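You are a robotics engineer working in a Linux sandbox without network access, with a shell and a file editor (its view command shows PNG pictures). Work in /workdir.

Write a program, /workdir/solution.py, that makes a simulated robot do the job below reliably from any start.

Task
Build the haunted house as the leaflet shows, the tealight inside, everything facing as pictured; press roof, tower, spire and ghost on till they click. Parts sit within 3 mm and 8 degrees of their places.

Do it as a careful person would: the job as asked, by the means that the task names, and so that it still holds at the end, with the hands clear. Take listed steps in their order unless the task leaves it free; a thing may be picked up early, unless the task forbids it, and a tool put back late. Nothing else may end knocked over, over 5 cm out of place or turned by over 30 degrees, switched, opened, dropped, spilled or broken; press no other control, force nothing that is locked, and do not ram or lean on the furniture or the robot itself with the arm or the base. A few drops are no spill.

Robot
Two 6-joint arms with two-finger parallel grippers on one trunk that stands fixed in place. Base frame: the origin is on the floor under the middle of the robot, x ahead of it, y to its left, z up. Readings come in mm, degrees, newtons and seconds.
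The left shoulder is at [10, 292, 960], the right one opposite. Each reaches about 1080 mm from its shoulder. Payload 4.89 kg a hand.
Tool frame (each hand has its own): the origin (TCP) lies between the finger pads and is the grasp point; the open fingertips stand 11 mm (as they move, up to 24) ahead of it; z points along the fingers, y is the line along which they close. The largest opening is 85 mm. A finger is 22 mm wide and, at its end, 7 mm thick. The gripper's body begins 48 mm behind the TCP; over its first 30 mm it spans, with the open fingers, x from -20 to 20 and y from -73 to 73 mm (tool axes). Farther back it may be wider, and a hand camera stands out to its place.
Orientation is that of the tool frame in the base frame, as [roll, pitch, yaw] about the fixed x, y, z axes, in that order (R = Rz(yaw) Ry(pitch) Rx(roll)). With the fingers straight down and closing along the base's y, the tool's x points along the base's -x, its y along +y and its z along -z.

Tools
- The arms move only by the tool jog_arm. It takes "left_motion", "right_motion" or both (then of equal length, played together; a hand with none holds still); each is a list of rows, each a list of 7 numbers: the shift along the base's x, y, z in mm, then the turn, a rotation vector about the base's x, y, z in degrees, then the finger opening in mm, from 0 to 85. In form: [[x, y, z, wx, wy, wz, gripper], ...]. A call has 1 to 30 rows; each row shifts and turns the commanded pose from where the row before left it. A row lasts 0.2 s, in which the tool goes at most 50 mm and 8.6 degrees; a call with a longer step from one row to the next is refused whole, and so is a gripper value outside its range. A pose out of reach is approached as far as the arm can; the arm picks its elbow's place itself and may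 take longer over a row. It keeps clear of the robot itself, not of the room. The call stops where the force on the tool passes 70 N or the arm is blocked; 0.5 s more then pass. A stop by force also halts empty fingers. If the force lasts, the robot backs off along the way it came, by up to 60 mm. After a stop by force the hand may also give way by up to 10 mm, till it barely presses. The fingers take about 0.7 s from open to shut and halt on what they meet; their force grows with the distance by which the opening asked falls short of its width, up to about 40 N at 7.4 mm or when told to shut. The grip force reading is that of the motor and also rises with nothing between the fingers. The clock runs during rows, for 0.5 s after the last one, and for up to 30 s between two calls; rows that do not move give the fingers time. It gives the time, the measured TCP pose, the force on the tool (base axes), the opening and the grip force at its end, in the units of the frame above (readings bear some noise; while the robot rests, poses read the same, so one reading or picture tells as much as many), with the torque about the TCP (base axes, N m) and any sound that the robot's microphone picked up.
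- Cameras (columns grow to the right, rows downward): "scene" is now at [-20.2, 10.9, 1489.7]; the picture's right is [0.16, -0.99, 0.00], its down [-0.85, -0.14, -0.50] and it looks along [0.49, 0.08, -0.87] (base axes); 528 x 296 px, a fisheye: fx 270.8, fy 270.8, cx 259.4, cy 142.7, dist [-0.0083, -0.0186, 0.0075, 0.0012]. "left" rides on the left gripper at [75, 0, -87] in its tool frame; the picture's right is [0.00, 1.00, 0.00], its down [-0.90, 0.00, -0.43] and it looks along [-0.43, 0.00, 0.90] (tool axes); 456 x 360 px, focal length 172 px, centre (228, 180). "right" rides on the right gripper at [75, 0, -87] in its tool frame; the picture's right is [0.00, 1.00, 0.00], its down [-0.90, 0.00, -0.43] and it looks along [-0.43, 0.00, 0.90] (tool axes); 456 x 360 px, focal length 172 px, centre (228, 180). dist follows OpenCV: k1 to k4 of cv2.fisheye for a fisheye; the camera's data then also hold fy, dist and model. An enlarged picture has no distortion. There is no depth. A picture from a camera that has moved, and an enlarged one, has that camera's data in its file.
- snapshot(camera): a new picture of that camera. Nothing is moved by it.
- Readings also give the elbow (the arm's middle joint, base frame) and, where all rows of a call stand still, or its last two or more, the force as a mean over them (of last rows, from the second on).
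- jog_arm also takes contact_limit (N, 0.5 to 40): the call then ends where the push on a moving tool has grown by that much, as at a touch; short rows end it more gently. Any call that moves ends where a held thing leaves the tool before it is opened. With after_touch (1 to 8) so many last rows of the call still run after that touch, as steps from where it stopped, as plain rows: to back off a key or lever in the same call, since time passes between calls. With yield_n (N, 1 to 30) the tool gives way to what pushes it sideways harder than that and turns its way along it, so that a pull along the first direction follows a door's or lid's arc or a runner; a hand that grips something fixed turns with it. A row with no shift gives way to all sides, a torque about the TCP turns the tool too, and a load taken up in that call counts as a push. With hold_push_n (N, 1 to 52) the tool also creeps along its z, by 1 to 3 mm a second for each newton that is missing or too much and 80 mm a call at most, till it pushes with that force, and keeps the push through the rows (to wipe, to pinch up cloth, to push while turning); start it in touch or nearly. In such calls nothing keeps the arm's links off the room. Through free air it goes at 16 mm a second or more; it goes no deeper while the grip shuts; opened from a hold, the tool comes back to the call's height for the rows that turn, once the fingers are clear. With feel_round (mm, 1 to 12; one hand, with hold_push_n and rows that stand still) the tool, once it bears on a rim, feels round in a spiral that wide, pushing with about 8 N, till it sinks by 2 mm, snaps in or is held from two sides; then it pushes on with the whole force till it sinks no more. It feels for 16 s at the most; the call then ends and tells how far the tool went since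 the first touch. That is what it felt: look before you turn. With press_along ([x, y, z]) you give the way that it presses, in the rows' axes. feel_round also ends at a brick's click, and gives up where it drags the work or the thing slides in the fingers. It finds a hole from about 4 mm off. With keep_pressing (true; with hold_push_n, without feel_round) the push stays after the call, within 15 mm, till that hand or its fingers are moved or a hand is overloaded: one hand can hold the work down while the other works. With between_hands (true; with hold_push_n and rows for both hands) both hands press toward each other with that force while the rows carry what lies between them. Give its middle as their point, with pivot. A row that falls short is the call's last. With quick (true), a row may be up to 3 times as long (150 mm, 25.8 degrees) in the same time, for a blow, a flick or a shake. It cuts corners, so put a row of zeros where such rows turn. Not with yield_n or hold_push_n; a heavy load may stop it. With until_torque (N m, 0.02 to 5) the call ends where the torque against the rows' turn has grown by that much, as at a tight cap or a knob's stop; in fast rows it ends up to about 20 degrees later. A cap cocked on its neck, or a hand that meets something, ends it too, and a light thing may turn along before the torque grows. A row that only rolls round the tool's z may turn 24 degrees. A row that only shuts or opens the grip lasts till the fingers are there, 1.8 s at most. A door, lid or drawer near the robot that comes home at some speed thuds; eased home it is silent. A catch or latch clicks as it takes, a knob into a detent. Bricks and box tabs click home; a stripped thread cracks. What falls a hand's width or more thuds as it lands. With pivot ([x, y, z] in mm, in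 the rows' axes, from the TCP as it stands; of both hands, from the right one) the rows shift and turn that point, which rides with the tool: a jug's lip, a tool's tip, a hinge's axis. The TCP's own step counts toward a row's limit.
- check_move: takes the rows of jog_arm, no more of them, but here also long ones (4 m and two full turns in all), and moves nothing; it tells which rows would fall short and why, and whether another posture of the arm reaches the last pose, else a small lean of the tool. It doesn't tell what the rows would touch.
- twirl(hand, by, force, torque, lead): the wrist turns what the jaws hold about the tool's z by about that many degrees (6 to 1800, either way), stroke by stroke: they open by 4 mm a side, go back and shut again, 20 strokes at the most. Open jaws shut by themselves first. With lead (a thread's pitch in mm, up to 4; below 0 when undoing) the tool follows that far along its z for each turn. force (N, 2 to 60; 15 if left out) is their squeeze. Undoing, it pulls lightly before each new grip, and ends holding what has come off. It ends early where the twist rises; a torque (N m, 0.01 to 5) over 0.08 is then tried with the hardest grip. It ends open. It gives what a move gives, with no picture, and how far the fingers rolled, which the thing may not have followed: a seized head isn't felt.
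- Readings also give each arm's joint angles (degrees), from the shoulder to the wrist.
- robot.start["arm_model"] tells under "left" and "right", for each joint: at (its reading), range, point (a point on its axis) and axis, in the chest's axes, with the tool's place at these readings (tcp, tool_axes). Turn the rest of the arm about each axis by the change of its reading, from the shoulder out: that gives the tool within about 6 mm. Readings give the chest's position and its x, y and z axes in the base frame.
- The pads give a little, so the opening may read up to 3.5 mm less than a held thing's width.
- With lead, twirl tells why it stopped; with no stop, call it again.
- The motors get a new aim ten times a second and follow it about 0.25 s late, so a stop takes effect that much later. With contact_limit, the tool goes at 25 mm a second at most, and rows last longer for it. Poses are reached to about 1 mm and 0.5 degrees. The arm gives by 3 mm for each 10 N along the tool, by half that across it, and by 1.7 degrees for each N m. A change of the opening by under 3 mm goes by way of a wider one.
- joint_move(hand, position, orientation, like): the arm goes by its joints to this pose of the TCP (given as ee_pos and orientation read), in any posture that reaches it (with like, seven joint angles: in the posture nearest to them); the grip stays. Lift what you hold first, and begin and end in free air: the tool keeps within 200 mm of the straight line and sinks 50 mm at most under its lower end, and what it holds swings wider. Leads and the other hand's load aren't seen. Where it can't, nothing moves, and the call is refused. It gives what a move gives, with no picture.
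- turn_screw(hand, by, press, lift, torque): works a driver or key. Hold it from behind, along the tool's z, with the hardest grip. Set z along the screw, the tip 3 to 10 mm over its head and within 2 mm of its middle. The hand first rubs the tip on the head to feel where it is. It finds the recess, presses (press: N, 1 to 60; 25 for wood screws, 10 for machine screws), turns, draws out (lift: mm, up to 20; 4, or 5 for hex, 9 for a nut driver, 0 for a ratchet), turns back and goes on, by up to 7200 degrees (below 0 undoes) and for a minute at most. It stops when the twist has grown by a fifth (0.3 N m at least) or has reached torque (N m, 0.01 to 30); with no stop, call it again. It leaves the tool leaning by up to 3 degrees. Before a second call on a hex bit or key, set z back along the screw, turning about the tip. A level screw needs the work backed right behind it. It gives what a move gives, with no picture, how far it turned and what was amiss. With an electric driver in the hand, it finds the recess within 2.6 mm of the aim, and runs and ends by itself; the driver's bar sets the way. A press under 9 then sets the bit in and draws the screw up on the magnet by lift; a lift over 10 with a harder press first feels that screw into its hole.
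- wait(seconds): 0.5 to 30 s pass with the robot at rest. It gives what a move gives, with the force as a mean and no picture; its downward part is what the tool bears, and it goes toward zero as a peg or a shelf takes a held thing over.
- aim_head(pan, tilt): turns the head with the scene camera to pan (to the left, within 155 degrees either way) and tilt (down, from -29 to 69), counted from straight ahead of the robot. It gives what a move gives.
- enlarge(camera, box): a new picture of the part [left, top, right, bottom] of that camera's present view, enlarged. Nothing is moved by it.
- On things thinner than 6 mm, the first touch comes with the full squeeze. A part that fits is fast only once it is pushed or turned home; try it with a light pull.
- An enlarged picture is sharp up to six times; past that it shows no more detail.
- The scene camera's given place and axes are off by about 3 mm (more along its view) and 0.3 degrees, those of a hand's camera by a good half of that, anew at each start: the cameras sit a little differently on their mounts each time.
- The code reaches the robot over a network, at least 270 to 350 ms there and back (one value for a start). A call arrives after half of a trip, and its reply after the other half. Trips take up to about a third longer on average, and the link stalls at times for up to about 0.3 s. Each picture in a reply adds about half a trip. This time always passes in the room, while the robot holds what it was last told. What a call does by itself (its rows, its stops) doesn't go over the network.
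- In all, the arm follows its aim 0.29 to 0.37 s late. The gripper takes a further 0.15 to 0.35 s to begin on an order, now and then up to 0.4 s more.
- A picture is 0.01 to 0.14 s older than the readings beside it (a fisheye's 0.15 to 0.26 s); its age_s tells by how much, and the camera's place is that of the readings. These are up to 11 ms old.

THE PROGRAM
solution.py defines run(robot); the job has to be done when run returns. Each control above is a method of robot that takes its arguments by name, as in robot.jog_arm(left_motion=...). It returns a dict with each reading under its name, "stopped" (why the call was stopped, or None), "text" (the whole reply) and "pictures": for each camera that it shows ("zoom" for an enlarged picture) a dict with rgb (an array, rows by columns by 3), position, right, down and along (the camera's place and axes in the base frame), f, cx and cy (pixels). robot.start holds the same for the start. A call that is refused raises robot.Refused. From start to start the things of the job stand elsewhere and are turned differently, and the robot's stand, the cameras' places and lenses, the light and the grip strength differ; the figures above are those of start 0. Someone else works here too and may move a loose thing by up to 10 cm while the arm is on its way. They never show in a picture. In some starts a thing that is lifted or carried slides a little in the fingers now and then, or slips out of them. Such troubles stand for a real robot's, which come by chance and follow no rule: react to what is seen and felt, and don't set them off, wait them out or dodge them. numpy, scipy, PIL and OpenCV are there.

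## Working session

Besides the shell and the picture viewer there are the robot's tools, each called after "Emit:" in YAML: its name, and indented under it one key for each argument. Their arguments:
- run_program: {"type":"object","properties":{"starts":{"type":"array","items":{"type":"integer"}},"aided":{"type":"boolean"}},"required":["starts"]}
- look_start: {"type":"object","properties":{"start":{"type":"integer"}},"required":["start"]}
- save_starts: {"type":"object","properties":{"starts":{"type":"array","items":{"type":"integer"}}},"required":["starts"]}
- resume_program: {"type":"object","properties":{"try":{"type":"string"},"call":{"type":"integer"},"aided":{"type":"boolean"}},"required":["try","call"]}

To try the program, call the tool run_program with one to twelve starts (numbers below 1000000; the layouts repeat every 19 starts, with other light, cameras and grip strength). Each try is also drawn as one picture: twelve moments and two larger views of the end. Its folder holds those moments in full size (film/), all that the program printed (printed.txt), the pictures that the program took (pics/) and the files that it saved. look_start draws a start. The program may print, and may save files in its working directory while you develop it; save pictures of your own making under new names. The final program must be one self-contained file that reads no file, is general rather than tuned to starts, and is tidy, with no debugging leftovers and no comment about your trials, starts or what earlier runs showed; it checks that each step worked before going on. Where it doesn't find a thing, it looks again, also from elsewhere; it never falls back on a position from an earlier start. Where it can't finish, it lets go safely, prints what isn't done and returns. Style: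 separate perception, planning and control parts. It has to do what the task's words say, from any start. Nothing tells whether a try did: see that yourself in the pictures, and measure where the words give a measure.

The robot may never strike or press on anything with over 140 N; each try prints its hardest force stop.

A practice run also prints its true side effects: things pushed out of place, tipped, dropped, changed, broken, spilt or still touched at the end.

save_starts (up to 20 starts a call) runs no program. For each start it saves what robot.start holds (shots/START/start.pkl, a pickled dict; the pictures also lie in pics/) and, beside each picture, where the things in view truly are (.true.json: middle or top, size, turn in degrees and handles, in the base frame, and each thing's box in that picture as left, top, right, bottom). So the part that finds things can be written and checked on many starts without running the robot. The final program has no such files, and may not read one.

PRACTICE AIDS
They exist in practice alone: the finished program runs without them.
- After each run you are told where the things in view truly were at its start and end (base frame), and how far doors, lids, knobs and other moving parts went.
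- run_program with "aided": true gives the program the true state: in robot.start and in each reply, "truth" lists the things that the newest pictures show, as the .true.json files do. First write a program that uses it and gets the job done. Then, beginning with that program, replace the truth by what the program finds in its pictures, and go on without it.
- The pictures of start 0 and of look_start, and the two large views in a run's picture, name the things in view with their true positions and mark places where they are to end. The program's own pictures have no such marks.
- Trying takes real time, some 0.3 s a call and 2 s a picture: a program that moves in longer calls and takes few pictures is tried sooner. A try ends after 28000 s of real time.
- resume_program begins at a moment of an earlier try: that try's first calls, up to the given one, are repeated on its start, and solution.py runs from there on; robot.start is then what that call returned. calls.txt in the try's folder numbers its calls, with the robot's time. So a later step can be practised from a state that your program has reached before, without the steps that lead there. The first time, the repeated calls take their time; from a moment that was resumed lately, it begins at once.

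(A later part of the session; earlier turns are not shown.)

Emit:
run_program:
  starts: [85,86,87,88,89,90,91,92,93,94,95,96]

```text
start 85: the program ran to its end; ended at 683 s after 336 calls; force stops 0; side effects: none; picture: runs/034_start85/film.png
truly, at the start (base frame, mm): house base middle [702.0, -298.0, 780.0], turned -107.0 degrees; door wall middle [689.0, -138.0, 778.0], turned -90.0 degrees; window wall middle [734.0, -138.0, 778.0], turned -90.0 degrees; window wall middle [779.0, -138.0, 778.0], turned -90.0 degrees; window wall middle [824.0, -138.0, 778.0], turned -90.0 degrees; battery tealight middle [636.0, -525.0, 757.0], turned 75.0 degrees; house roof middle [846.0, -540.0, 768.0], turned -158.0 degrees; house tower middle [567.0, -230.0, 762.0], turned -156.0 degrees; tower spire middle [641.0, -446.0, 770.0], turned -75.0 degrees; yard ghost middle [863.0, -360.0, 761.0], turned 100.0 degrees; grinning pumpkin middle [636.0, 22.0, 755.0], turned -76.0 degrees; top hat middle [631.0, 107.0, 753.0], turned -90.0 degrees; toy candle middle [738.0, 52.0, 770.0], turned -90.0 degrees; raven middle [610.0, 184.0, 757.0], turned -102.0 degrees; picket fence middle [781.0, 14.0, 766.0], turned -90.0 degrees; picket fence middle [781.0, 90.0, 766.0], turned -90.0 degrees
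truly, at the end (base frame, mm): house base middle [699.0, -299.0, 780.0], turned -109.0 degrees; door wall middle [685.0, -269.0, 785.0], turned -109.0 degrees; window wall middle [727.0, -248.0, 785.0], turned 161.0 degrees; window wall middle [747.0, -291.0, 785.0], turned -109.0 degrees; window wall middle [706.0, -311.0, 785.0], turned 161.0 degrees; house roof middle [716.0, -280.0, 842.0], turned -109.0 degrees; house tower middle [716.0, -280.0, 885.0], turned 161.0 degrees; tower spire middle [716.0, -280.0, 931.0], turned -94.0 degrees; yard ghost middle [653.0, -338.0, 771.0], turned -109.0 degrees; raven middle [610.0, 184.0, 757.0], turned -102.0 degrees
The haunted house is built.

start 86: the program ran to its end; ended at 659 s after 337 calls; force stops 0; side effects: none; picture: runs/034_start86/film.png
truly, at the start (base frame, mm): house base middle [743.0, -243.0, 780.0], turned 91.0 degrees; door wall middle [689.0, -88.0, 778.0], turned -90.0 degrees; window wall middle [734.0, -88.0, 778.0], turned -90.0 degrees; window wall middle [779.0, -88.0, 778.0], turned -90.0 degrees; window wall middle [824.0, -88.0, 778.0], turned -90.0 degrees; battery tealight middle [606.0, -92.0, 757.0], turned -116.0 degrees; house roof middle [745.0, -436.0, 768.0], turned 84.0 degrees; house tower middle [584.0, -480.0, 762.0], turned 124.0 degrees; tower spire middle [609.0, -274.0, 770.0], turned -160.0 degrees; yard ghost middle [851.0, -171.0, 761.0], turned -37.0 degrees; grinning pumpkin middle [636.0, 72.0, 755.0], turned -76.0 degrees; top hat middle [631.0, 157.0, 753.0], turned -90.0 degrees; toy candle middle [738.0, 102.0, 770.0], turned -90.0 degrees; raven middle [610.0, 234.0, 757.0], turned -102.0 degrees; picket fence middle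 [781.0, 64.0, 766.0], turned -90.0 degrees; picket fence middle [781.0, 140.0, 766.0], turned -90.0 degrees
truly, at the end (base frame, mm): house base middle [745.0, -246.0, 780.0], turned 91.0 degrees; door wall middle [768.0, -270.0, 785.0], turned -89.0 degrees; window wall middle [735.0, -303.0, 785.0], turned -179.0 degrees; window wall middle [702.0, -271.0, 785.0], turned -89.0 degrees; window wall middle [734.0, -237.0, 785.0], turned -179.0 degrees; battery tealight middle [736.0, -270.0, 767.0], turned -146.0 degrees; house roof middle [735.0, -270.0, 842.0], turned 91.0 degrees; house tower middle [735.0, -270.0, 885.0], turned -180.0 degrees; tower spire middle [735.0, -270.0, 931.0], turned -174.0 degrees; yard ghost middle [775.0, -194.0, 771.0], turned 90.0 degrees; raven middle [610.0, 234.0, 757.0], turned -102.0 degrees; top hat middle [631.0, 157.0, 753.0], turned -90.0 degrees
The haunted house is built.

start 87: the program ran to its end; ended at 712 s after 355 calls; force stops 0; side effects: none; picture: runs/034_start87/film.png
truly, at the start (base frame, mm): house base middle [696.0, -256.0, 780.0], turned -91.0 degrees; door wall middle [639.0, -88.0, 778.0], turned -90.0 degrees; window wall middle [684.0, -88.0, 778.0], turned -90.0 degrees; window wall middle [729.0, -88.0, 778.0], turned -90.0 degrees; window wall middle [774.0, -88.0, 778.0], turned -90.0 degrees; battery tealight middle [837.0, -196.0, 757.0], turned 37.0 degrees; house roof middle [645.0, -410.0, 768.0], turned -176.0 degrees; house tower middle [819.0, -374.0, 762.0], turned 44.0 degrees; tower spire middle [530.0, -339.0, 770.0], turned -94.0 degrees; yard ghost middle [564.0, -35.0, 761.0], turned 125.0 degrees; grinning pumpkin middle [586.0, 72.0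, 755.0], turned -76.0 degrees; toy candle middle [688.0, 102.0, 770.0], turned -90.0 degrees; top hat middle [581.0, 157.0, 753.0], turned -90.0 degrees; picket fence middle [731.0, 64.0, 766.0], turned -90.0 degrees; picket fence middle [731.0, 140.0, 766.0], turned -90.0 degrees; grave cross middle [786.0, 64.0, 779.0], turned -90.0 degrees
truly, at the end (base frame, mm): house base middle [695.0, -258.0, 780.0], turned -92.0 degrees; door wall middle [672.0, -233.0, 785.0], turned -92.0 degrees; window wall middle [706.0, -201.0, 785.0], turned 178.0 degrees; window wall middle [738.0, -235.0, 785.0], turned -92.0 degrees; window wall middle [704.0, -267.0, 785.0], turned 178.0 degrees; house roof middle [705.0, -234.0, 842.0], turned 178.0 degrees; house tower middle [705.0, -234.0, 885.0], turned 88.0 degrees; tower spire middle [705.0, -234.0, 931.0], turned -95.0 degrees; yard ghost middle [662.0, -309.0, 771.0], turned -91.0 degrees; raven middle [560.0, 234.0, 757.0], turned -102.0 degrees; graveyard plinth middle [701.0, 307.0, 771.0], turned -90.0 degrees; top hat middle [581.0, 157.0, 753.0], turned -90.0 degrees; grinning pumpkin middle [586.0, 72.0, 755.0], turned -76.0 degrees
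The haunted house is built.

start 88: the program ran to its end; ended at 791 s after 395 calls; force stops 0; side effects: none; picture: runs/034_start88/film.png
truly, at the start (base frame, mm): house base middle [683.0, -296.0, 780.0], turned 100.0 degrees; door wall middle [689.0, -138.0, 778.0], turned -90.0 degrees; window wall middle [734.0, -138.0, 778.0], turned -90.0 degrees; window wall middle [779.0, -138.0, 778.0], turned -90.0 degrees; window wall middle [824.0, -138.0, 778.0], turned -90.0 degrees; battery tealight middle [747.0, -437.0, 757.0], turned 69.0 degrees; house roof middle [883.0, -232.0, 768.0], turned 91.0 degrees; house tower middle [676.0, -510.0, 762.0], turned 118.0 degrees; tower spire middle [844.0, -375.0, 770.0], turned 120.0 degrees; yard ghost middle [686.0, -580.0, 761.0], turned -105.0 degrees; top hat middle [631.0, 107.0, 753.0], turned -90.0 degrees; grinning pumpkin middle [636.0, 22.0, 755.0], turned -76.0 degrees; raven middle [610.0, 184.0, 757.0], turned -102.0 degrees; toy candle middle [738.0, 52.0, 770.0], turned -90.0 degrees; picket fence middle [781.0, 90.0, 766.0], turned -90.0 degrees; picket fence middle [781.0, 14.0, 766.0], turned -90.0 degrees
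truly, at the end (base frame, mm): house base middle [681.0, -299.0, 780.0], turned 99.0 degrees; door wall middle [707.0, -319.0, 785.0], turned 99.0 degrees; window wall middle [680.0, -357.0, 785.0], turned -171.0 degrees; window wall middle [642.0, -330.0, 785.0], turned 99.0 degrees; window wall middle [669.0, -292.0, 785.0], turned -170.0 degrees; battery tealight middle [676.0, -324.0, 767.0], turned 78.0 degrees; house roof middle [675.0, -324.0, 842.0], turned 100.0 degrees; house tower middle [675.0, -324.0, 885.0], turned -171.0 degrees; tower spire middle [675.0, -324.0, 931.0], turned 104.0 degrees; yard ghost middle [703.0, -243.0, 771.0], turned 98.0 degrees; raven middle [610.0, 184.0, 757.0], turned -102.0 degrees
The haunted house is built.

start 89: the program ran to its end; ended at 1102 s after 427 calls; force stops 0; side effects: none; picture: runs/034_start89/film.png
truly, at the start (base frame, mm): house base middle [853.0, -283.0, 780.0], turned -5.0 degrees; door wall middle [739.0, -88.0, 778.0], turned -90.0 degrees; window wall middle [784.0, -88.0, 778.0], turned -90.0 degrees; window wall middle [829.0, -88.0, 778.0], turned -90.0 degrees; window wall middle [874.0, -88.0, 778.0], turned -90.0 degrees; battery tealight middle [614.0, -244.0, 757.0], turned 126.0 degrees; house roof middle [794.0, -460.0, 768.0], turned 179.0 degrees; house tower middle [881.0, -406.0, 762.0], turned -5.0 degrees; tower spire middle [705.0, -211.0, 770.0], turned -124.0 degrees; yard ghost middle [786.0, -173.0, 761.0], turned 76.0 degrees; grinning pumpkin middle [686.0, 72.0, 755.0], turned -76.0 degrees; top hat middle [681.0, 157.0, 753.0], turned -90.0 degrees; raven middle [660.0, 234.0, 757.0], turned -102.0 degrees; toy candle middle [788.0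, 102.0, 770.0], turned -90.0 degrees; picket fence middle [831.0, 64.0, 766.0], turned -90.0 degrees; picket fence middle [831.0, 140.0, 766.0], turned -90.0 degrees
truly, at the end (base frame, mm): house base middle [852.0, -283.0, 780.0], turned -4.0 degrees; door wall middle [739.0, -88.0, 778.0], turned -90.0 degrees; window wall middle [831.0, -238.0, 785.0], turned 176.0 degrees; window wall middle [827.0, -87.0, 778.0], turned -90.0 degrees; window wall middle [862.0, -274.0, 785.0], turned 86.0 degrees; battery tealight middle [829.0, -271.0, 767.0], turned 121.0 degrees; house roof middle [794.0, -460.0, 768.0], turned 179.0 degrees; house tower middle [881.0, -406.0, 762.0], turned -5.0 degrees; tower spire middle [705.0, -211.0, 770.0], turned -124.0 degrees; yard ghost middle [786.0, -173.0, 761.0], turned 76.0 degrees; raven middle [660.0, 234.0, 757.0], turned -102.0 degrees
Not fitted: window wall, door wall, roof, tower, spire, ghost. Last setbacks: no window wall is in sight; no window wall is in sight.

start 90: the program ran to its end; ended at 621 s after 310 calls; force stops 0; side effects: none; picture: runs/034_start90/film.png
truly, at the start (base frame, mm): house base middle [671.0, -274.0, 780.0], turned 143.0 degrees; door wall middle [639.0, -88.0, 778.0], turned -90.0 degrees; window wall middle [684.0, -88.0, 778.0], turned -90.0 degrees; window wall middle [729.0, -88.0, 778.0], turned -90.0 degrees; window wall middle [774.0, -88.0, 778.0], turned -90.0 degrees; battery tealight middle [487.0, -166.0, 757.0], turned 73.0 degrees; house roof middle [795.0, -462.0, 768.0], turned 68.0 degrees; house tower middle [590.0, -425.0, 762.0], turned 18.0 degrees; tower spire middle [515.0, -457.0, 770.0], turned 94.0 degrees; yard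 ghost middle [527.0, -321.0, 761.0], turned -106.0 degrees; grinning pumpkin middle [586.0, 72.0, 755.0], turned -76.0 degrees; toy candle middle [688.0, 102.0, 770.0], turned -90.0 degrees; picket fence middle [731.0, 64.0, 766.0], turned -90.0 degrees; top hat middle [581.0, 157.0, 753.0], turned -90.0 degrees; grave cross middle [786.0, 64.0, 779.0], turned -90.0 degrees; picket fence middle [731.0, 140.0, 766.0], turned -90.0 degrees
truly, at the end (base frame, mm): house base middle [671.0, -275.0, 780.0], turned 142.0 degrees; door wall middle [704.0, -271.0, 785.0], turned 142.0 degrees; window wall middle [710.0, -317.0, 785.0], turned -128.0 degrees; window wall middle [664.0, -323.0, 785.0], turned 142.0 degrees; window wall middle [657.0, -277.0, 785.0], turned -128.0 degrees; battery tealight middle [684.0, -297.0, 767.0], turned 6.0 degrees; house roof middle [684.0, -297.0, 842.0], turned -38.0 degrees; house tower middle [684.0, -297.0, 885.0], turned -38.0 degrees; tower spire middle [684.0, -297.0, 931.0], turned 86.0 degrees; yard ghost middle [649.0, -219.0, 771.0], turned 142.0 degrees; raven middle [560.0, 234.0, 757.0], turned -102.0 degrees; graveyard plinth middle [701.0, 307.0, 771.0], turned -90.0 degrees; top hat middle [581.0, 157.0, 753.0], turned -90.0 degrees; grinning pumpkin middle [586.0, 72.0, 755.0], turned -76.0 degrees
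The haunted house is built.

start 91: the program ran to its end; ended at 703 s after 353 calls; force stops 0; side effects: none; picture: runs/034_start91/film.png
truly, at the start (base frame, mm): house base middle [687.0, -264.0, 780.0], turned 70.0 degrees; door wall middle [639.0, -88.0, 778.0], turned -90.0 degrees; window wall middle [684.0, -88.0, 778.0], turned -90.0 degrees; window wall middle [729.0, -88.0, 778.0], turned -90.0 degrees; window wall middle [774.0, -88.0, 778.0], turned -90.0 degrees; battery tealight middle [738.0, -7.0, 757.0], turned 64.0 degrees; house roof middle [773.0, -443.0, 768.0], turned -174.0 degrees; house tower middle [560.0, -539.0, 762.0], turned 28.0 degrees; tower spire middle [522.0, -132.0, 770.0], turned 33.0 degrees; yard ghost middle [810.0, -273.0, 761.0], turned 117.0 degrees; toy candle middle [688.0, 102.0, 770.0], turned -90.0 degrees; grinning pumpkin middle [586.0, 72.0, 755.0], turned -76.0 degrees; top hat middle [581.0, 157.0, 753.0], turned -90.0 degrees; picket fence middle [731.0, 64.0, 766.0], turned -90.0 degrees; picket fence middle [731.0, 140.0, 766.0], turned -90.0 degrees; grave cross middle [786.0, 64.0, 779.0], turned -90.0 degrees
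truly, at the end (base frame, mm): house base middle [688.0, -263.0, 780.0], turned 69.0 degrees; door wall middle [701.0, -294.0, 785.0], turned -111.0 degrees; window wall middle [658.0, -313.0, 785.0], turned 159.0 degrees; window wall middle [639.0, -270.0, 785.0], turned -111.0 degrees; window wall middle [682.0, -251.0, 785.0], turned 159.0 degrees; battery tealight middle [671.0, -282.0, 767.0], turned -32.0 degrees; house roof middle [670.0, -282.0, 842.0], turned -111.0 degrees; house tower middle [670.0, -282.0, 885.0], turned 69.0 degrees; tower spire middle [670.0, -282.0, 931.0], turned 102.0 degrees; yard ghost middle [735.0, -226.0, 771.0], turned 69.0 degrees; raven middle [560.0, 234.0, 757.0], turned -102.0 degrees; graveyard plinth middle [701.0, 307.0, 771.0], turned -90.0 degrees; top hat middle [581.0, 157.0, 753.0], turned -90.0 degrees; grinning pumpkin middle [586.0, 72.0, 755.0], turned -76.0 degrees
The haunted house is built.

start 92: the program ran to its end; ended at 636 s after 327 calls; force stops 0; side effects: none; picture: runs/034_start92/film.png
truly, at the start (base frame, mm): house base middle [704.0, -425.0, 780.0], turned -83.0 degrees; door wall middle [538.0, -188.0, 778.0], turned -90.0 degrees; window wall middle [583.0, -188.0, 778.0], turned -90.0 degrees; window wall middle [628.0, -188.0, 778.0], turned -90.0 degrees; window wall middle [673.0, -188.0, 778.0], turned -90.0 degrees; battery tealight middle [608.0, -276.0, 757.0], turned -177.0 degrees; house roof middle [563.0, -567.0, 768.0], turned -82.0 degrees; house tower middle [493.0, -367.0, 762.0], turned -101.0 degrees; tower spire middle [414.0, -607.0, 770.0], turned -31.0 degrees; yard ghost middle [512.0, -427.0, 761.0], turned 162.0 degrees; grinning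 pumpkin middle [486.0, -28.0, 755.0], turned -76.0 degrees; toy candle middle [588.0, 2.0, 770.0], turned -90.0 degrees; top hat middle [481.0, 57.0, 753.0], turned -90.0 degrees; picket fence middle [631.0, -36.0, 766.0], turned -90.0 degrees; grave cross middle [686.0, -36.0, 779.0], turned -90.0 degrees; picket fence middle [631.0, 40.0, 766.0], turned -90.0 degrees
truly, at the end (base frame, mm): house base middle [705.0, -426.0, 780.0], turned -84.0 degrees; door wall middle [679.0, -405.0, 785.0], turned 96.0 degrees; window wall middle [709.0, -368.0, 785.0], turned -174.0 degrees; window wall middle [745.0, -399.0, 785.0], turned 96.0 degrees; window wall middle [716.0, -434.0, 785.0], turned -175.0 degrees; battery tealight middle [712.0, -402.0, 767.0], turned 128.0 degrees; house roof middle [712.0, -402.0, 842.0], turned -84.0 degrees; house tower middle [712.0, -402.0, 885.0], turned -85.0 degrees; tower spire middle [712.0, -402.0, 931.0], turned 19.0 degrees; yard ghost middle [679.0, -481.0, 771.0], turned -84.0 degrees; leg bone middle [664.0, 431.0, 767.0], turned 180.0 degrees; leg bone middle [664.0, 469.0, 767.0], turned 180.0 degrees; arm bone middle [665.0, 393.0, 768.0], turned 180.0 degrees; arm bone middle [665.0, 355.0, 768.0], turned 180.0 degrees; graveyard plinth middle [601.0, 207.0, 771.0], turned -90.0 degrees; raven middle [460.0, 134.0, 757.0], turned -102.0 degrees
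The haunted house is built.

start 93: the program ran to its end; ended at 693 s after 352 calls; force stops 0; side effects: none; picture: runs/034_start93/film.png
truly, at the start (base frame, mm): house base middle [819.0, -276.0, 780.0], turned 21.0 degrees; door wall middle [689.0, -88.0, 778.0], turned -90.0 degrees; window wall middle [734.0, -88.0, 778.0], turned -90.0 degrees; window wall middle [779.0, -88.0, 778.0], turned -90.0 degrees; window wall middle [824.0, -88.0, 778.0], turned -90.0 degrees; battery tealight middle [626.0, -134.0, 757.0], turned -172.0 degrees; house roof middle [747.0, -457.0, 768.0], turned -80.0 degrees; house tower middle [654.0, -405.0, 762.0], turned -45.0 degrees; tower spire middle [621.0, -239.0, 770.0], turned 25.0 degrees; yard ghost middle [574.0, -398.0, 761.0], turned 1.0 degrees; grinning pumpkin middle [636.0, 72.0, 755.0], turned -76.0 degrees; top hat middle [631.0, 157.0, 753.0], turned -90.0 degrees; toy candle middle [738.0, 102.0, 770.0], turned -90.0 degrees; picket fence middle [781.0, 64.0, 766.0], turned -90.0 degrees; raven middle [610.0, 234.0, 757.0], turned -102.0 degrees; picket fence middle [781.0, 140.0, 766.0], turned -90.0 degrees
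truly, at the end (base frame, mm): house base middle [815.0, -276.0, 780.0], turned 21.0 degrees; door wall middle [800.0, -306.0, 785.0], turned -159.0 degrees; window wall middle [758.0, -287.0, 785.0], turned 111.0 degrees; window wall middle [777.0, -244.0, 785.0], turned -159.0 degrees; window wall middle [820.0, -264.0, 785.0], turned 111.0 degrees; battery tealight middle [788.0, -276.0, 767.0], turned -151.0 degrees; house roof middle [789.0, -275.0, 842.0], turned 21.0 degrees; house tower middle [789.0, -275.0, 885.0], turned 21.0 degrees; tower spire middle [789.0, -275.0, 931.0], turned 46.0 degrees; yard ghost middle [874.0, -286.0, 771.0], turned 21.0 degrees; raven middle [610.0, 234.0, 757.0], turned -102.0 degrees; top hat middle [631.0, 157.0, 753.0], turned -90.0 degrees
The haunted house is built.

start 94: the program ran to its end; ended at 708 s after 351 calls; force stops 0; side effects: none; picture: runs/034_start94/film.png
truly, at the start (base frame, mm): house base middle [437.0, -247.0, 780.0], turned -75.0 degrees; door wall middle [439.0, -88.0, 778.0], turned -90.0 degrees; window wall middle [484.0, -88.0, 778.0], turned -90.0 degrees; window wall middle [529.0, -88.0, 778.0], turned -90.0 degrees; window wall middle [574.0, -88.0, 778.0], turned -90.0 degrees; battery tealight middle [580.0, -218.0, 757.0], turned 145.0 degrees; house roof middle [522.0, -494.0, 768.0], turned 145.0 degrees; house tower middle [299.0, -322.0, 762.0], turned 109.0 degrees; tower spire middle [396.0, -7.0, 770.0], turned -34.0 degrees; yard ghost middle [363.0, -392.0, 761.0], turned 146.0 degrees; grave cross middle [586.0, 64.0, 779.0], turned -90.0 degrees; picket fence middle [531.0, 64.0, 766.0], turned -90.0 degrees; toy candle middle [488.0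, 102.0, 770.0], turned -90.0 degrees; gravestone middle [586.0, 140.0, 776.0], turned -90.0 degrees; picket fence middle [531.0, 140.0, 766.0], turned -90.0 degrees; grinning pumpkin middle [386.0, 72.0, 755.0], turned -76.0 degrees
truly, at the end (base frame, mm): house base middle [476.0, -307.0, 780.0], turned -74.0 degrees; door wall middle [447.0, -290.0, 785.0], turned 106.0 degrees; window wall middle [470.0, -250.0, 785.0], turned -164.0 degrees; window wall middle [511.0, -273.0, 785.0], turned 106.0 degrees; window wall middle [488.0, -313.0, 785.0], turned -164.0 degrees; battery tealight middle [479.0, -282.0, 767.0], turned 146.0 degrees; house roof middle [479.0, -281.0, 842.0], turned 106.0 degrees; house tower middle [479.0, -281.0, 885.0], turned 106.0 degrees; tower spire middle [479.0, -281.0, 931.0], turned -78.0 degrees; yard ghost middle [461.0, -366.0, 771.0], turned -75.0 degrees; arm bone middle [565.0, 455.0, 768.0], turned 180.0 degrees; graveyard plinth middle [501.0, 307.0, 771.0], turned -90.0 degrees; arm bone middle [565.0, 493.0, 768.0], turned 180.0 degrees; leg bone middle [564.0, 531.0, 767.0], turned -180.0 degrees; leg bone middle [564.0, 569.0, 767.0], turned 180.0 degrees; raven middle [360.0, 234.0, 757.0], turned -102.0 degrees
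The haunted house is built.

start 95: the program ran to its end; ended at 1060 s after 477 calls; force stops 0; side effects: none; picture: runs/034_start95/film.png
truly, at the start (base frame, mm): house base middle [837.0, -216.0, 780.0], turned -1.0 degrees; door wall middle [689.0, -88.0, 778.0], turned -90.0 degrees; window wall middle [734.0, -88.0, 778.0], turned -90.0 degrees; window wall middle [779.0, -88.0, 778.0], turned -90.0 degrees; window wall middle [824.0, -88.0, 778.0], turned -90.0 degrees; battery tealight middle [588.0, -78.0, 757.0], turned 43.0 degrees; house roof middle [654.0, -205.0, 768.0], turned 57.0 degrees; house tower middle [677.0, -343.0, 762.0], turned -53.0 degrees; tower spire middle [611.0, -398.0, 770.0], turned 178.0 degrees; yard ghost middle [547.0, -154.0, 761.0], turned -19.0 degrees; top hat middle [631.0, 157.0, 753.0], turned -90.0 degrees; grinning pumpkin middle [636.0, 72.0, 755.0], turned -76.0 degrees; raven middle [610.0, 234.0, 757.0], turned -102.0 degrees; toy candle middle [738.0, 102.0, 770.0], turned -90.0 degrees; picket fence middle [781.0, 140.0, 766.0], turned -90.0 degrees; picket fence middle [781.0, 64.0, 766.0], turned -90.0 degrees
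truly, at the end (base frame, mm): house base middle [832.0, -230.0, 780.0], turned 1.0 degrees; door wall middle [846.0, -361.0, 744.0], turned -146.0 degrees; window wall middle [775.0, -221.0, 785.0], turned 91.0 degrees; window wall middle [807.0, -187.0, 785.0], turned -179.0 degrees; battery tealight middle [807.0, -220.0, 767.0], turned 43.0 degrees; house roof middle [808.0, -220.0, 842.0], turned 92.0 degrees; house tower middle [808.0, -220.0, 885.0], turned -89.0 degrees; tower spire middle [808.0, -220.0, 931.0], turned -179.0 degrees; yard ghost middle [884.0, -259.0, 771.0], turned 2.0 degrees; raven middle [610.0, 234.0, 757.0], turned -102.0 degrees; top hat middle [631.0, 157.0, 753.0], turned -90.0 degrees
The haunted house is built.

start 96: the program ran to its end; ended at 781 s after 365 calls; force stops 0; side effects: none; picture: runs/034_start96/film.png
truly, at the start (base frame, mm): house base middle [688.0, -236.0, 780.0], turned -102.0 degrees; door wall middle [689.0, -88.0, 778.0], turned -90.0 degrees; window wall middle [734.0, -88.0, 778.0], turned -90.0 degrees; window wall middle [779.0, -88.0, 778.0], turned -90.0 degrees; window wall middle [824.0, -88.0, 778.0], turned -90.0 degrees; battery tealight middle [589.0, -365.0, 757.0], turned 7.0 degrees; house roof middle [599.0, -485.0, 768.0], turned 34.0 degrees; house tower middle [807.0, -374.0, 762.0], turned 96.0 degrees; tower spire middle [542.0, -288.0, 770.0], turned -62.0 degrees; yard ghost middle [815.0, -163.0, 761.0], turned -174.0 degrees; grinning pumpkin middle [636.0, 72.0, 755.0], turned -76.0 degrees; top hat middle [631.0, 157.0, 753.0], turned -90.0 degrees; raven middle [610.0, 234.0, 757.0], turned -102.0 degrees; toy candle middle [738.0, 102.0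, 770.0], turned -90.0 degrees; picket fence middle [781.0, 64.0, 766.0], turned -90.0 degrees; picket fence middle [781.0, 140.0, 766.0], turned -90.0 degrees
truly, at the end (base frame, mm): house base middle [687.0, -238.0, 780.0], turned -103.0 degrees; door wall middle [670.0, -209.0, 785.0], turned -103.0 degrees; window wall middle [734.0, -225.0, 785.0], turned -104.0 degrees; window wall middle [695.0, -249.0, 785.0], turned 167.0 degrees; battery tealight middle [702.0, -217.0, 767.0], turned 133.0 degrees; house roof middle [702.0, -217.0, 842.0], turned 77.0 degrees; house tower middle [702.0, -217.0, 885.0], turned 77.0 degrees; tower spire middle [702.0, -217.0, 931.0], turned -90.0 degrees; yard ghost middle [645.0, -282.0, 771.0], turned -104.0 degrees; raven middle [610.0, 234.0, 757.0], turned -102.0 degrees; top hat middle [631.0, 157.0, 753.0], turned -90.0 degrees
The haunted house is built.
```

```bash
cd /workdir; ls runs/034_start95 runs/034_start95/pics | head -30; ls runs/034_start95/pics | wc -l; head -5 runs/034_start95/calls.txt | cut -c1-200; grep -n -v -E "jog_arm *$|enlarge" runs/034_start95/calls.txt | cut -c1-170 | head -20
```

```text
runs/034_start95:
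calls.txt
film
film.png
pics
printed.txt
solution.py

runs/034_start95/pics:
000_left.json
000_left.png
000_right.json
000_right.png
000_scene.json
000_scene.png
004_zoom.json
004_zoom.png
006_zoom.json
006_zoom.png
009_zoom.json
009_zoom.png
011_zoom.json
011_zoom.png
014_zoom.json
014_zoom.png
017_zoom.json
017_zoom.png
020_zoom.json
020_zoom.png
025_zoom.json
296
1 3.5 s jog_arm
2 5.9 s jog_arm
3 6.3 s enlarge
4 9.6 s jog_arm
5 9.9 s enlarge
```

View /workdir/runs/034_start95/film.png

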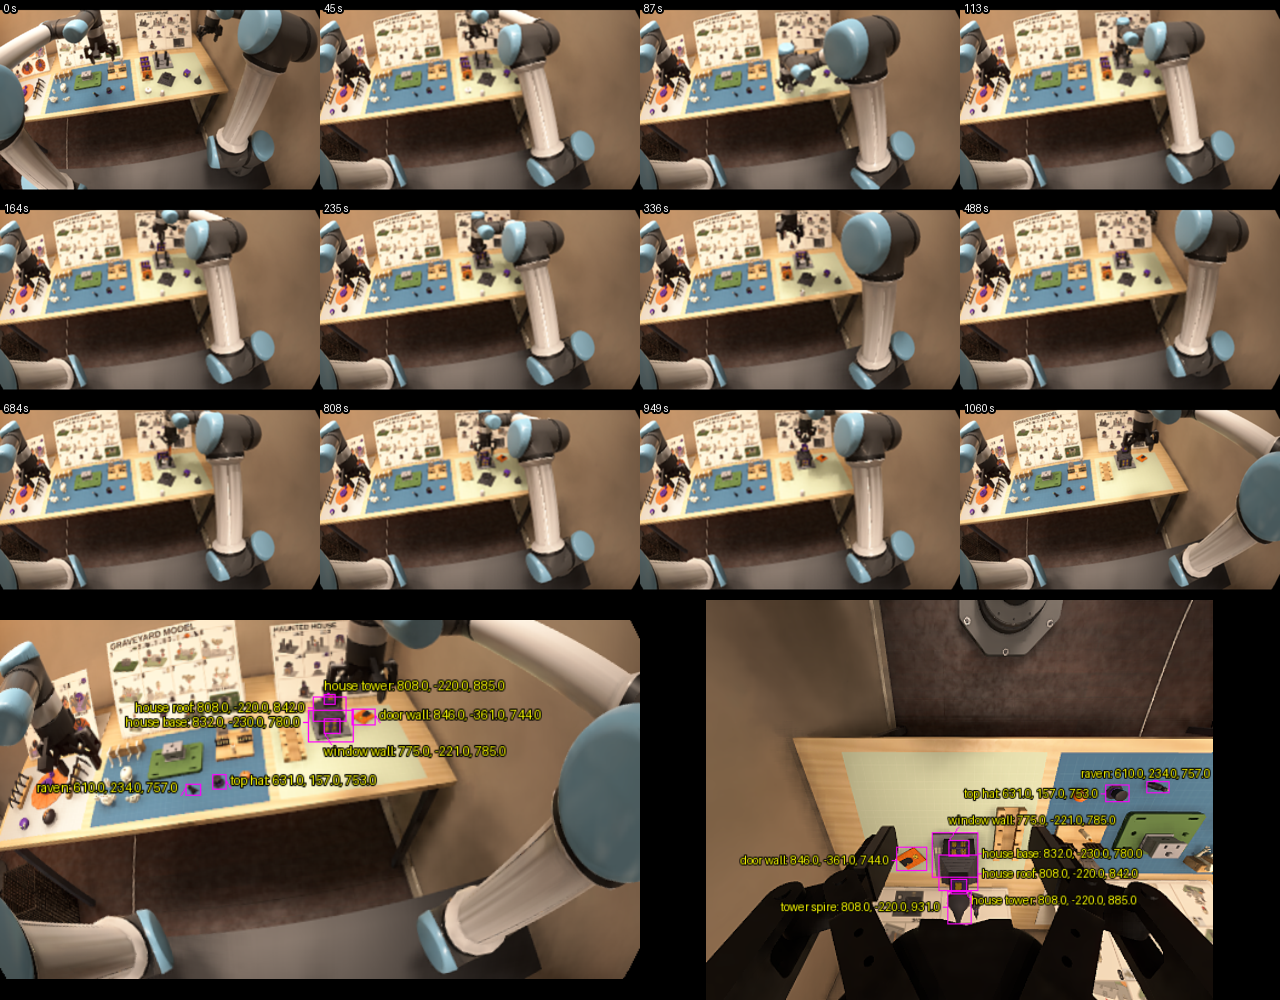

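```bash
cd /workdir && cat dev/mont.py; awk '$4=="enlarge" && $2>200 && $2<720 {printf "%s@%s ", $1+1,$2}' runs/034_start95/calls.txt; F=$(awk '$4=="enlarge" && $2>235 && $2<720 {printf "runs/034_start95/pics/%03d_zoom.png ", $1+1}' runs/034_start95/calls.txt); python3 dev/mont.py 10 180 0.36 $F
```

```text
import sys,glob
from PIL import Image, ImageDraw
def mont(files,cols,out,rot=0,scale=1):
    ims=[Image.open(f).convert('RGB').rotate(rot) for f in files]
    w=int(max(i.width for i in ims)*scale); h=int(max(i.height for i in ims)*scale)
    rows=(len(ims)+cols-1)//cols
    W=Image.new('RGB',(w*cols,h*rows))
    for i,im in enumerate(ims):
        im=im.resize((int(im.width*scale),int(im.height*scale)),Image.LANCZOS)
        ImageDraw.Draw(im).text((2,2),files[i].split('/')[-1][:-4],fill=(0,255,255))
        W.paste(im,((i%cols)*w,(i//cols)*h))
    W.save(out)
if __name__=='__main__':
    mont(sys.argv[4:],int(sys.argv[1]),'/workdir/pics/m.png',int(sys.argv[2]),float(sys.argv[3]))
100@207.0 104@216.8 105@218.0 118@245.2 119@245.8 121@251.6 125@259.9 131@268.1 139@286.3 141@290.1 143@293.1 145@296.5 147@304.3 149@312.0 152@324.8 155@340.0 157@343.6 159@346.5 161@349.5 163@353.0 165@361.4 168@370.4 170@375.0 173@388.6 175@392.4 177@395.6 179@399.0 181@407.0 183@414.7 186@427.5 188@438.4 190@442.2 192@445.2 194@448.6 196@455.7 198@461.8 201@471.8 203@478.8 205@482.4 207@485.4 209@488.1 211@491.3 213@499.5 215@507.1 217@511.6 219@520.7 221@526.8 223@533.1 226@549.3 230@559.9 237@569.6 241@579.9 242@580.9 252@597.8 253@598.7 268@641.5 269@642.1 270@643.3 271@644.0 273@649.6 275@653.5 279@661.9 284@668.7 288@678.5 289@679.6 303@706.2 304@706.8 306@710.9 308@716.4 Traceback (most recent call last):
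  File "/workdir/dev/mont.py", line 14, in <module>
    mont(sys.argv[4:],int(sys.argv[1]),'/workdir/pics/m.png',int(sys.argv[2]),float(sys.argv[3]))
    ~~~~^^^^^^^^^^^^^^^^^^^^^^^^^^^^^^^^^^^^^^^^^^^^^^^^^^^^^^^^^^^^^^^^^^^^^^^^^^^^^^^^^^^^^^^^^
  File "/workdir/dev/mont.py", line 4, in mont
    ims=[Image.open(f).convert('RGB').rotate(rot) for f in files]
         ~~~~~~~~~~^^^
    fp = builtins.open(filename, "rb")
FileNotFoundError: [Errno 2] No such file or directory: 'runs/034_start95/pics/119_zoom.png'
```

View /workdir/pics/m.png

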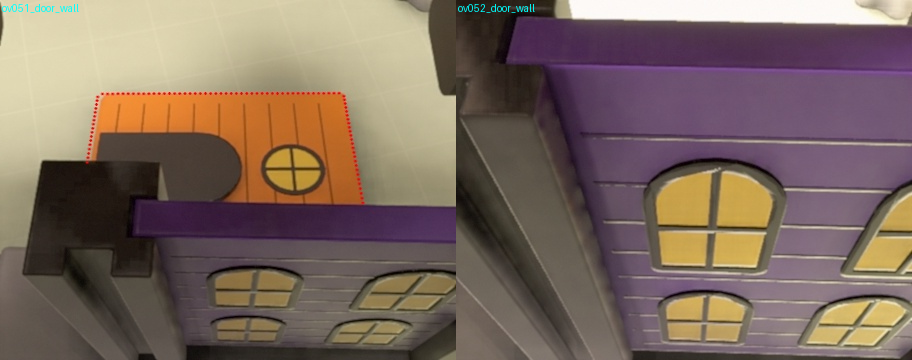

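```bash
cd /workdir && cat > dev/span.sh <<'EOF'
#!/bin/bash
# span.sh RUN T0 T1 : the zoom pictures taken between two robot times
paste <(awk '$4=="enlarge" {print $2}' /workdir/runs/$1/calls.txt) <(ls /workdir/runs/$1/pics/*_zoom.png | sort -V) | awk -v a=$2 -v b=$3 '$1>=a && $1<=b {print $2}'
EOF
chmod +x dev/span.sh; python3 dev/mont.py 10 180 0.36 $(dev/span.sh 034_start95 205 680)
```

```text
(no output)
```

View /workdir/pics/m.png

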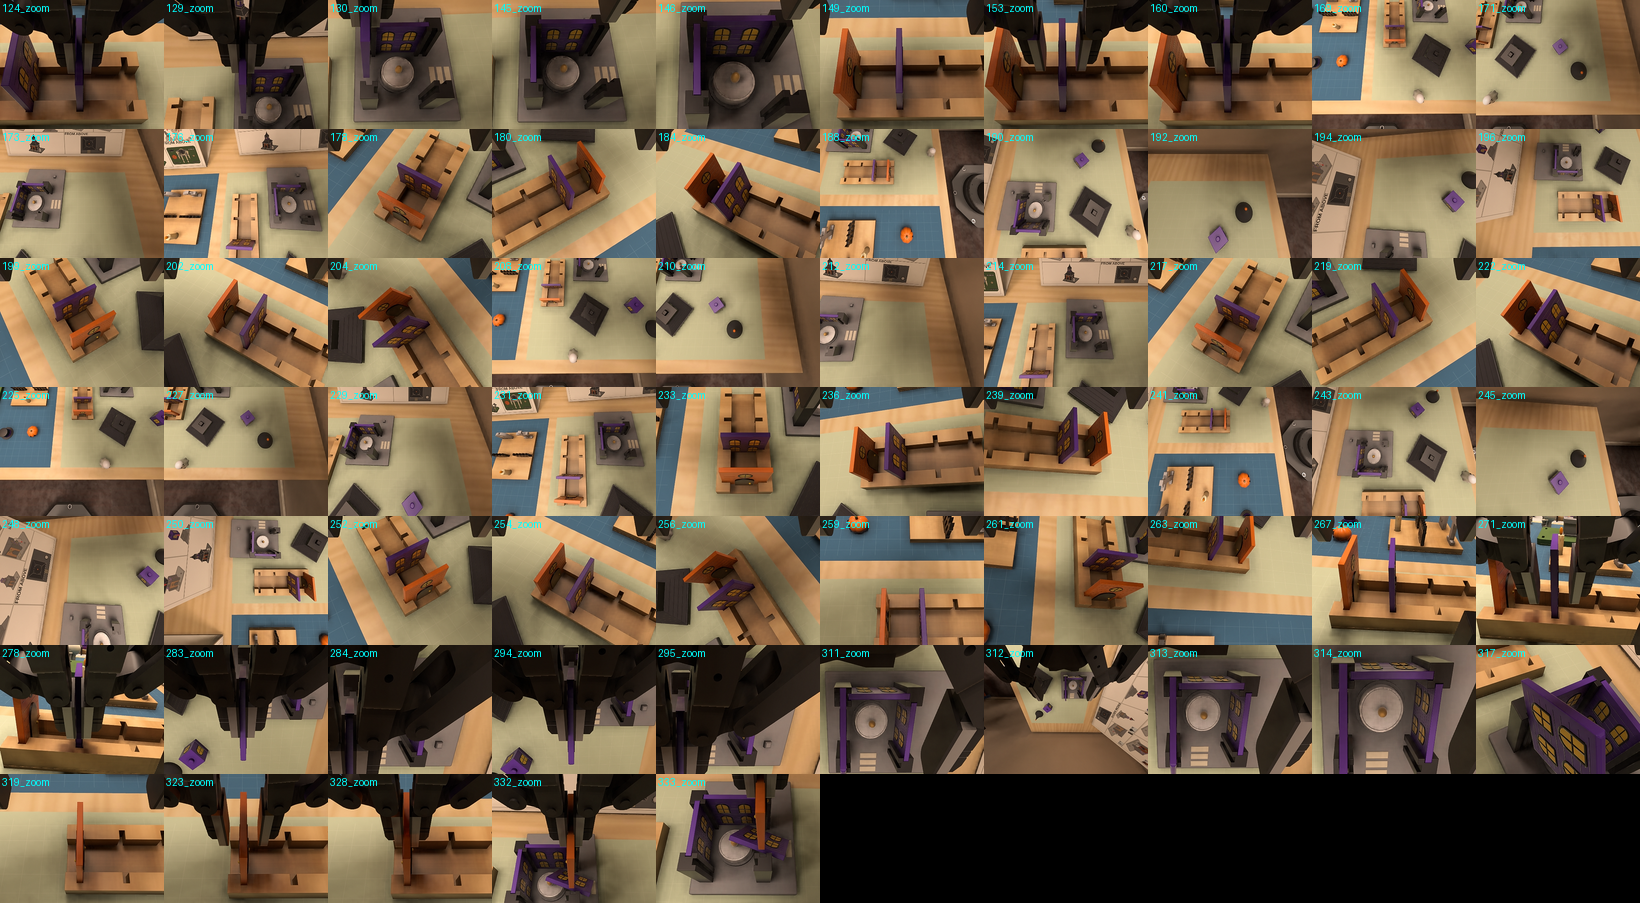

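```bash
cd /workdir && python3 dev/mont.py 5 180 0.7 $(dev/span.sh 034_start95 640 745)
```

```text
(no output)
```

View /workdir/pics/m.png

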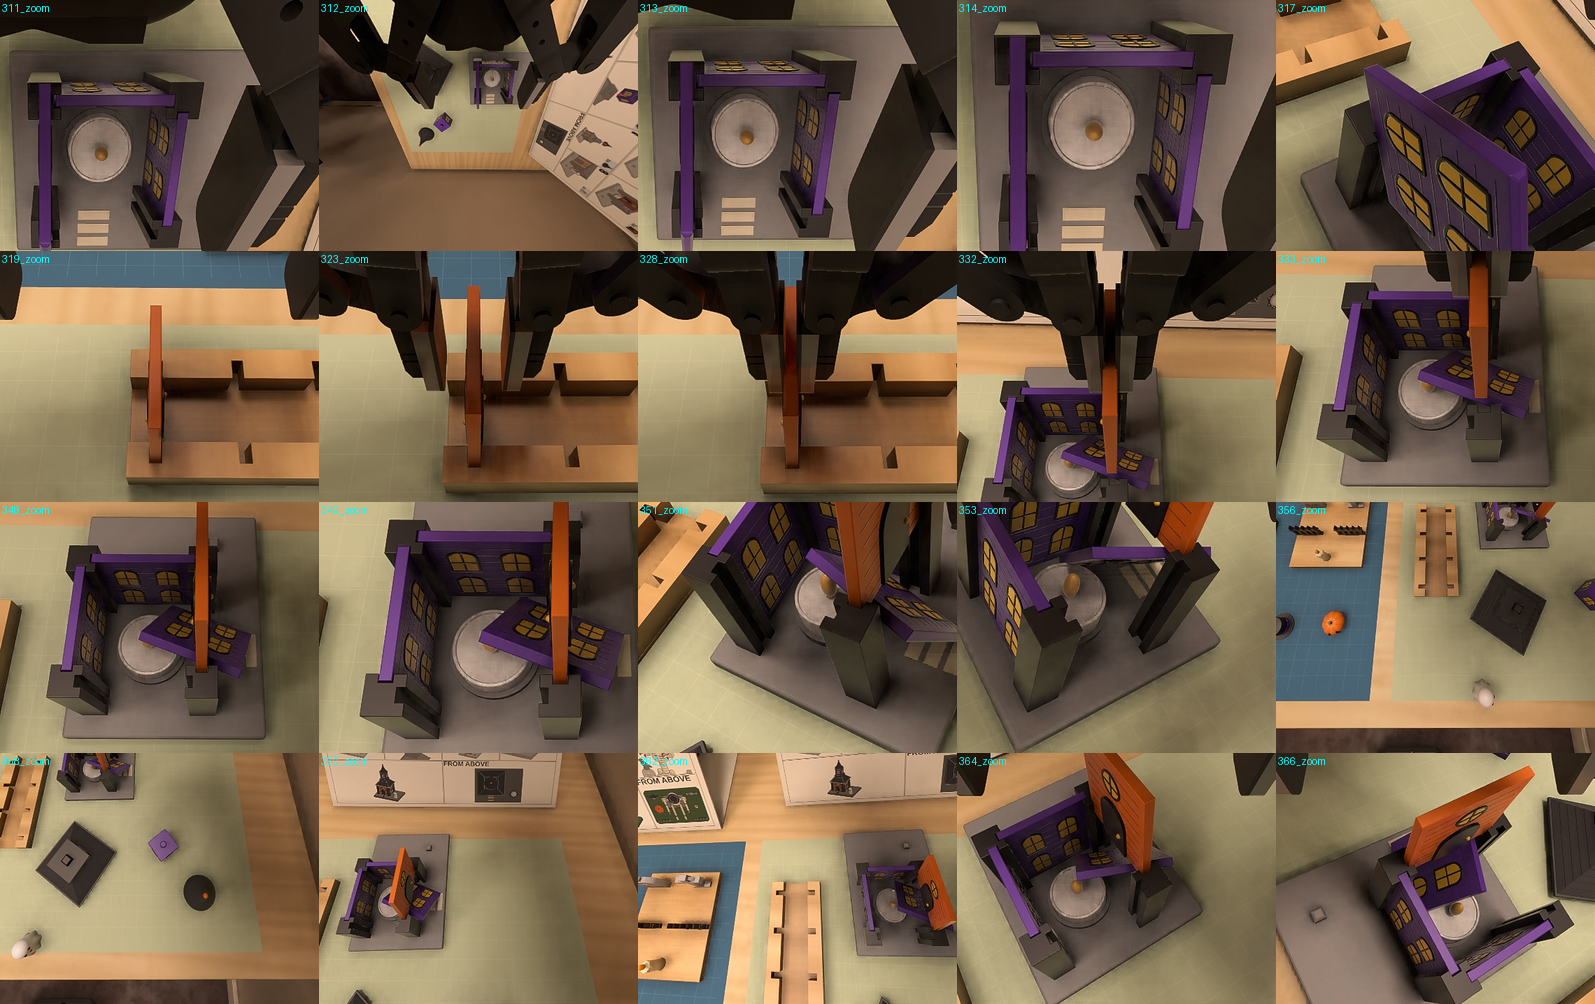

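```bash
cd /workdir && python3 dev/mont.py 10 180 0.33 $(dev/span.sh 034_start89 120 420); grep -n -A8 "def allows" old/src_030/c_colour.py; cat runs/034_start89/pics/004_zoom.json | head -c 600; ls dev
```

```text
437:    def allows(self, thing):
438-        """Whether a part can be there: resting on something, and not within the table or another thing."""
439-        others, above = self.things(thing), thing.vertices[:, 2].min() - self.bench.height
440-        resting = min(above, room_around(apply(thing.pose, thing.shape.skin(6.0)), others)) < 6
441-        return resting and above > -5 and room_around(np.r_[thing.vertices, thing.middle[None]], others) > -4.5
{"position": [690.8, -350.2, 1170.0], "right": [0.0007, 1.0, 0.0011], "down": [0.9026, -0.0011, 0.4303], "along": [0.4303, 0.0006, -0.9026], "f": 172.0, "cx": 228.0, "cy": 180.0, "age_s": 0.041}build.sh
cases.py
col.py
col2.py
debug.py
ed.py
ex0.pkl
ex1.pkl
head.py
held.pkl
lab.py
lg.py
m1.py
m2.py
m3.py
m4.py
m5.py
mech.py
mont.py
probe.py
r1.py
rel.py
sab.py
sab2.py
sb.sh
span.sh
t1.py
t10.py
t11.py
t12.py
t13.py
t13b.py
t14.py
t15.py
t16.py
t17.py
t18.py
t19.py
t2.py
t20.py
t21.py
t22.py
t23.py
t24.py
t25.py
t26.py
t27.py
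t28.py
t29.py
t3.py
t4.py
t5.py
t6.py
t7.py
t8.py
t9.py
util.py
vis.py
x1.py
```

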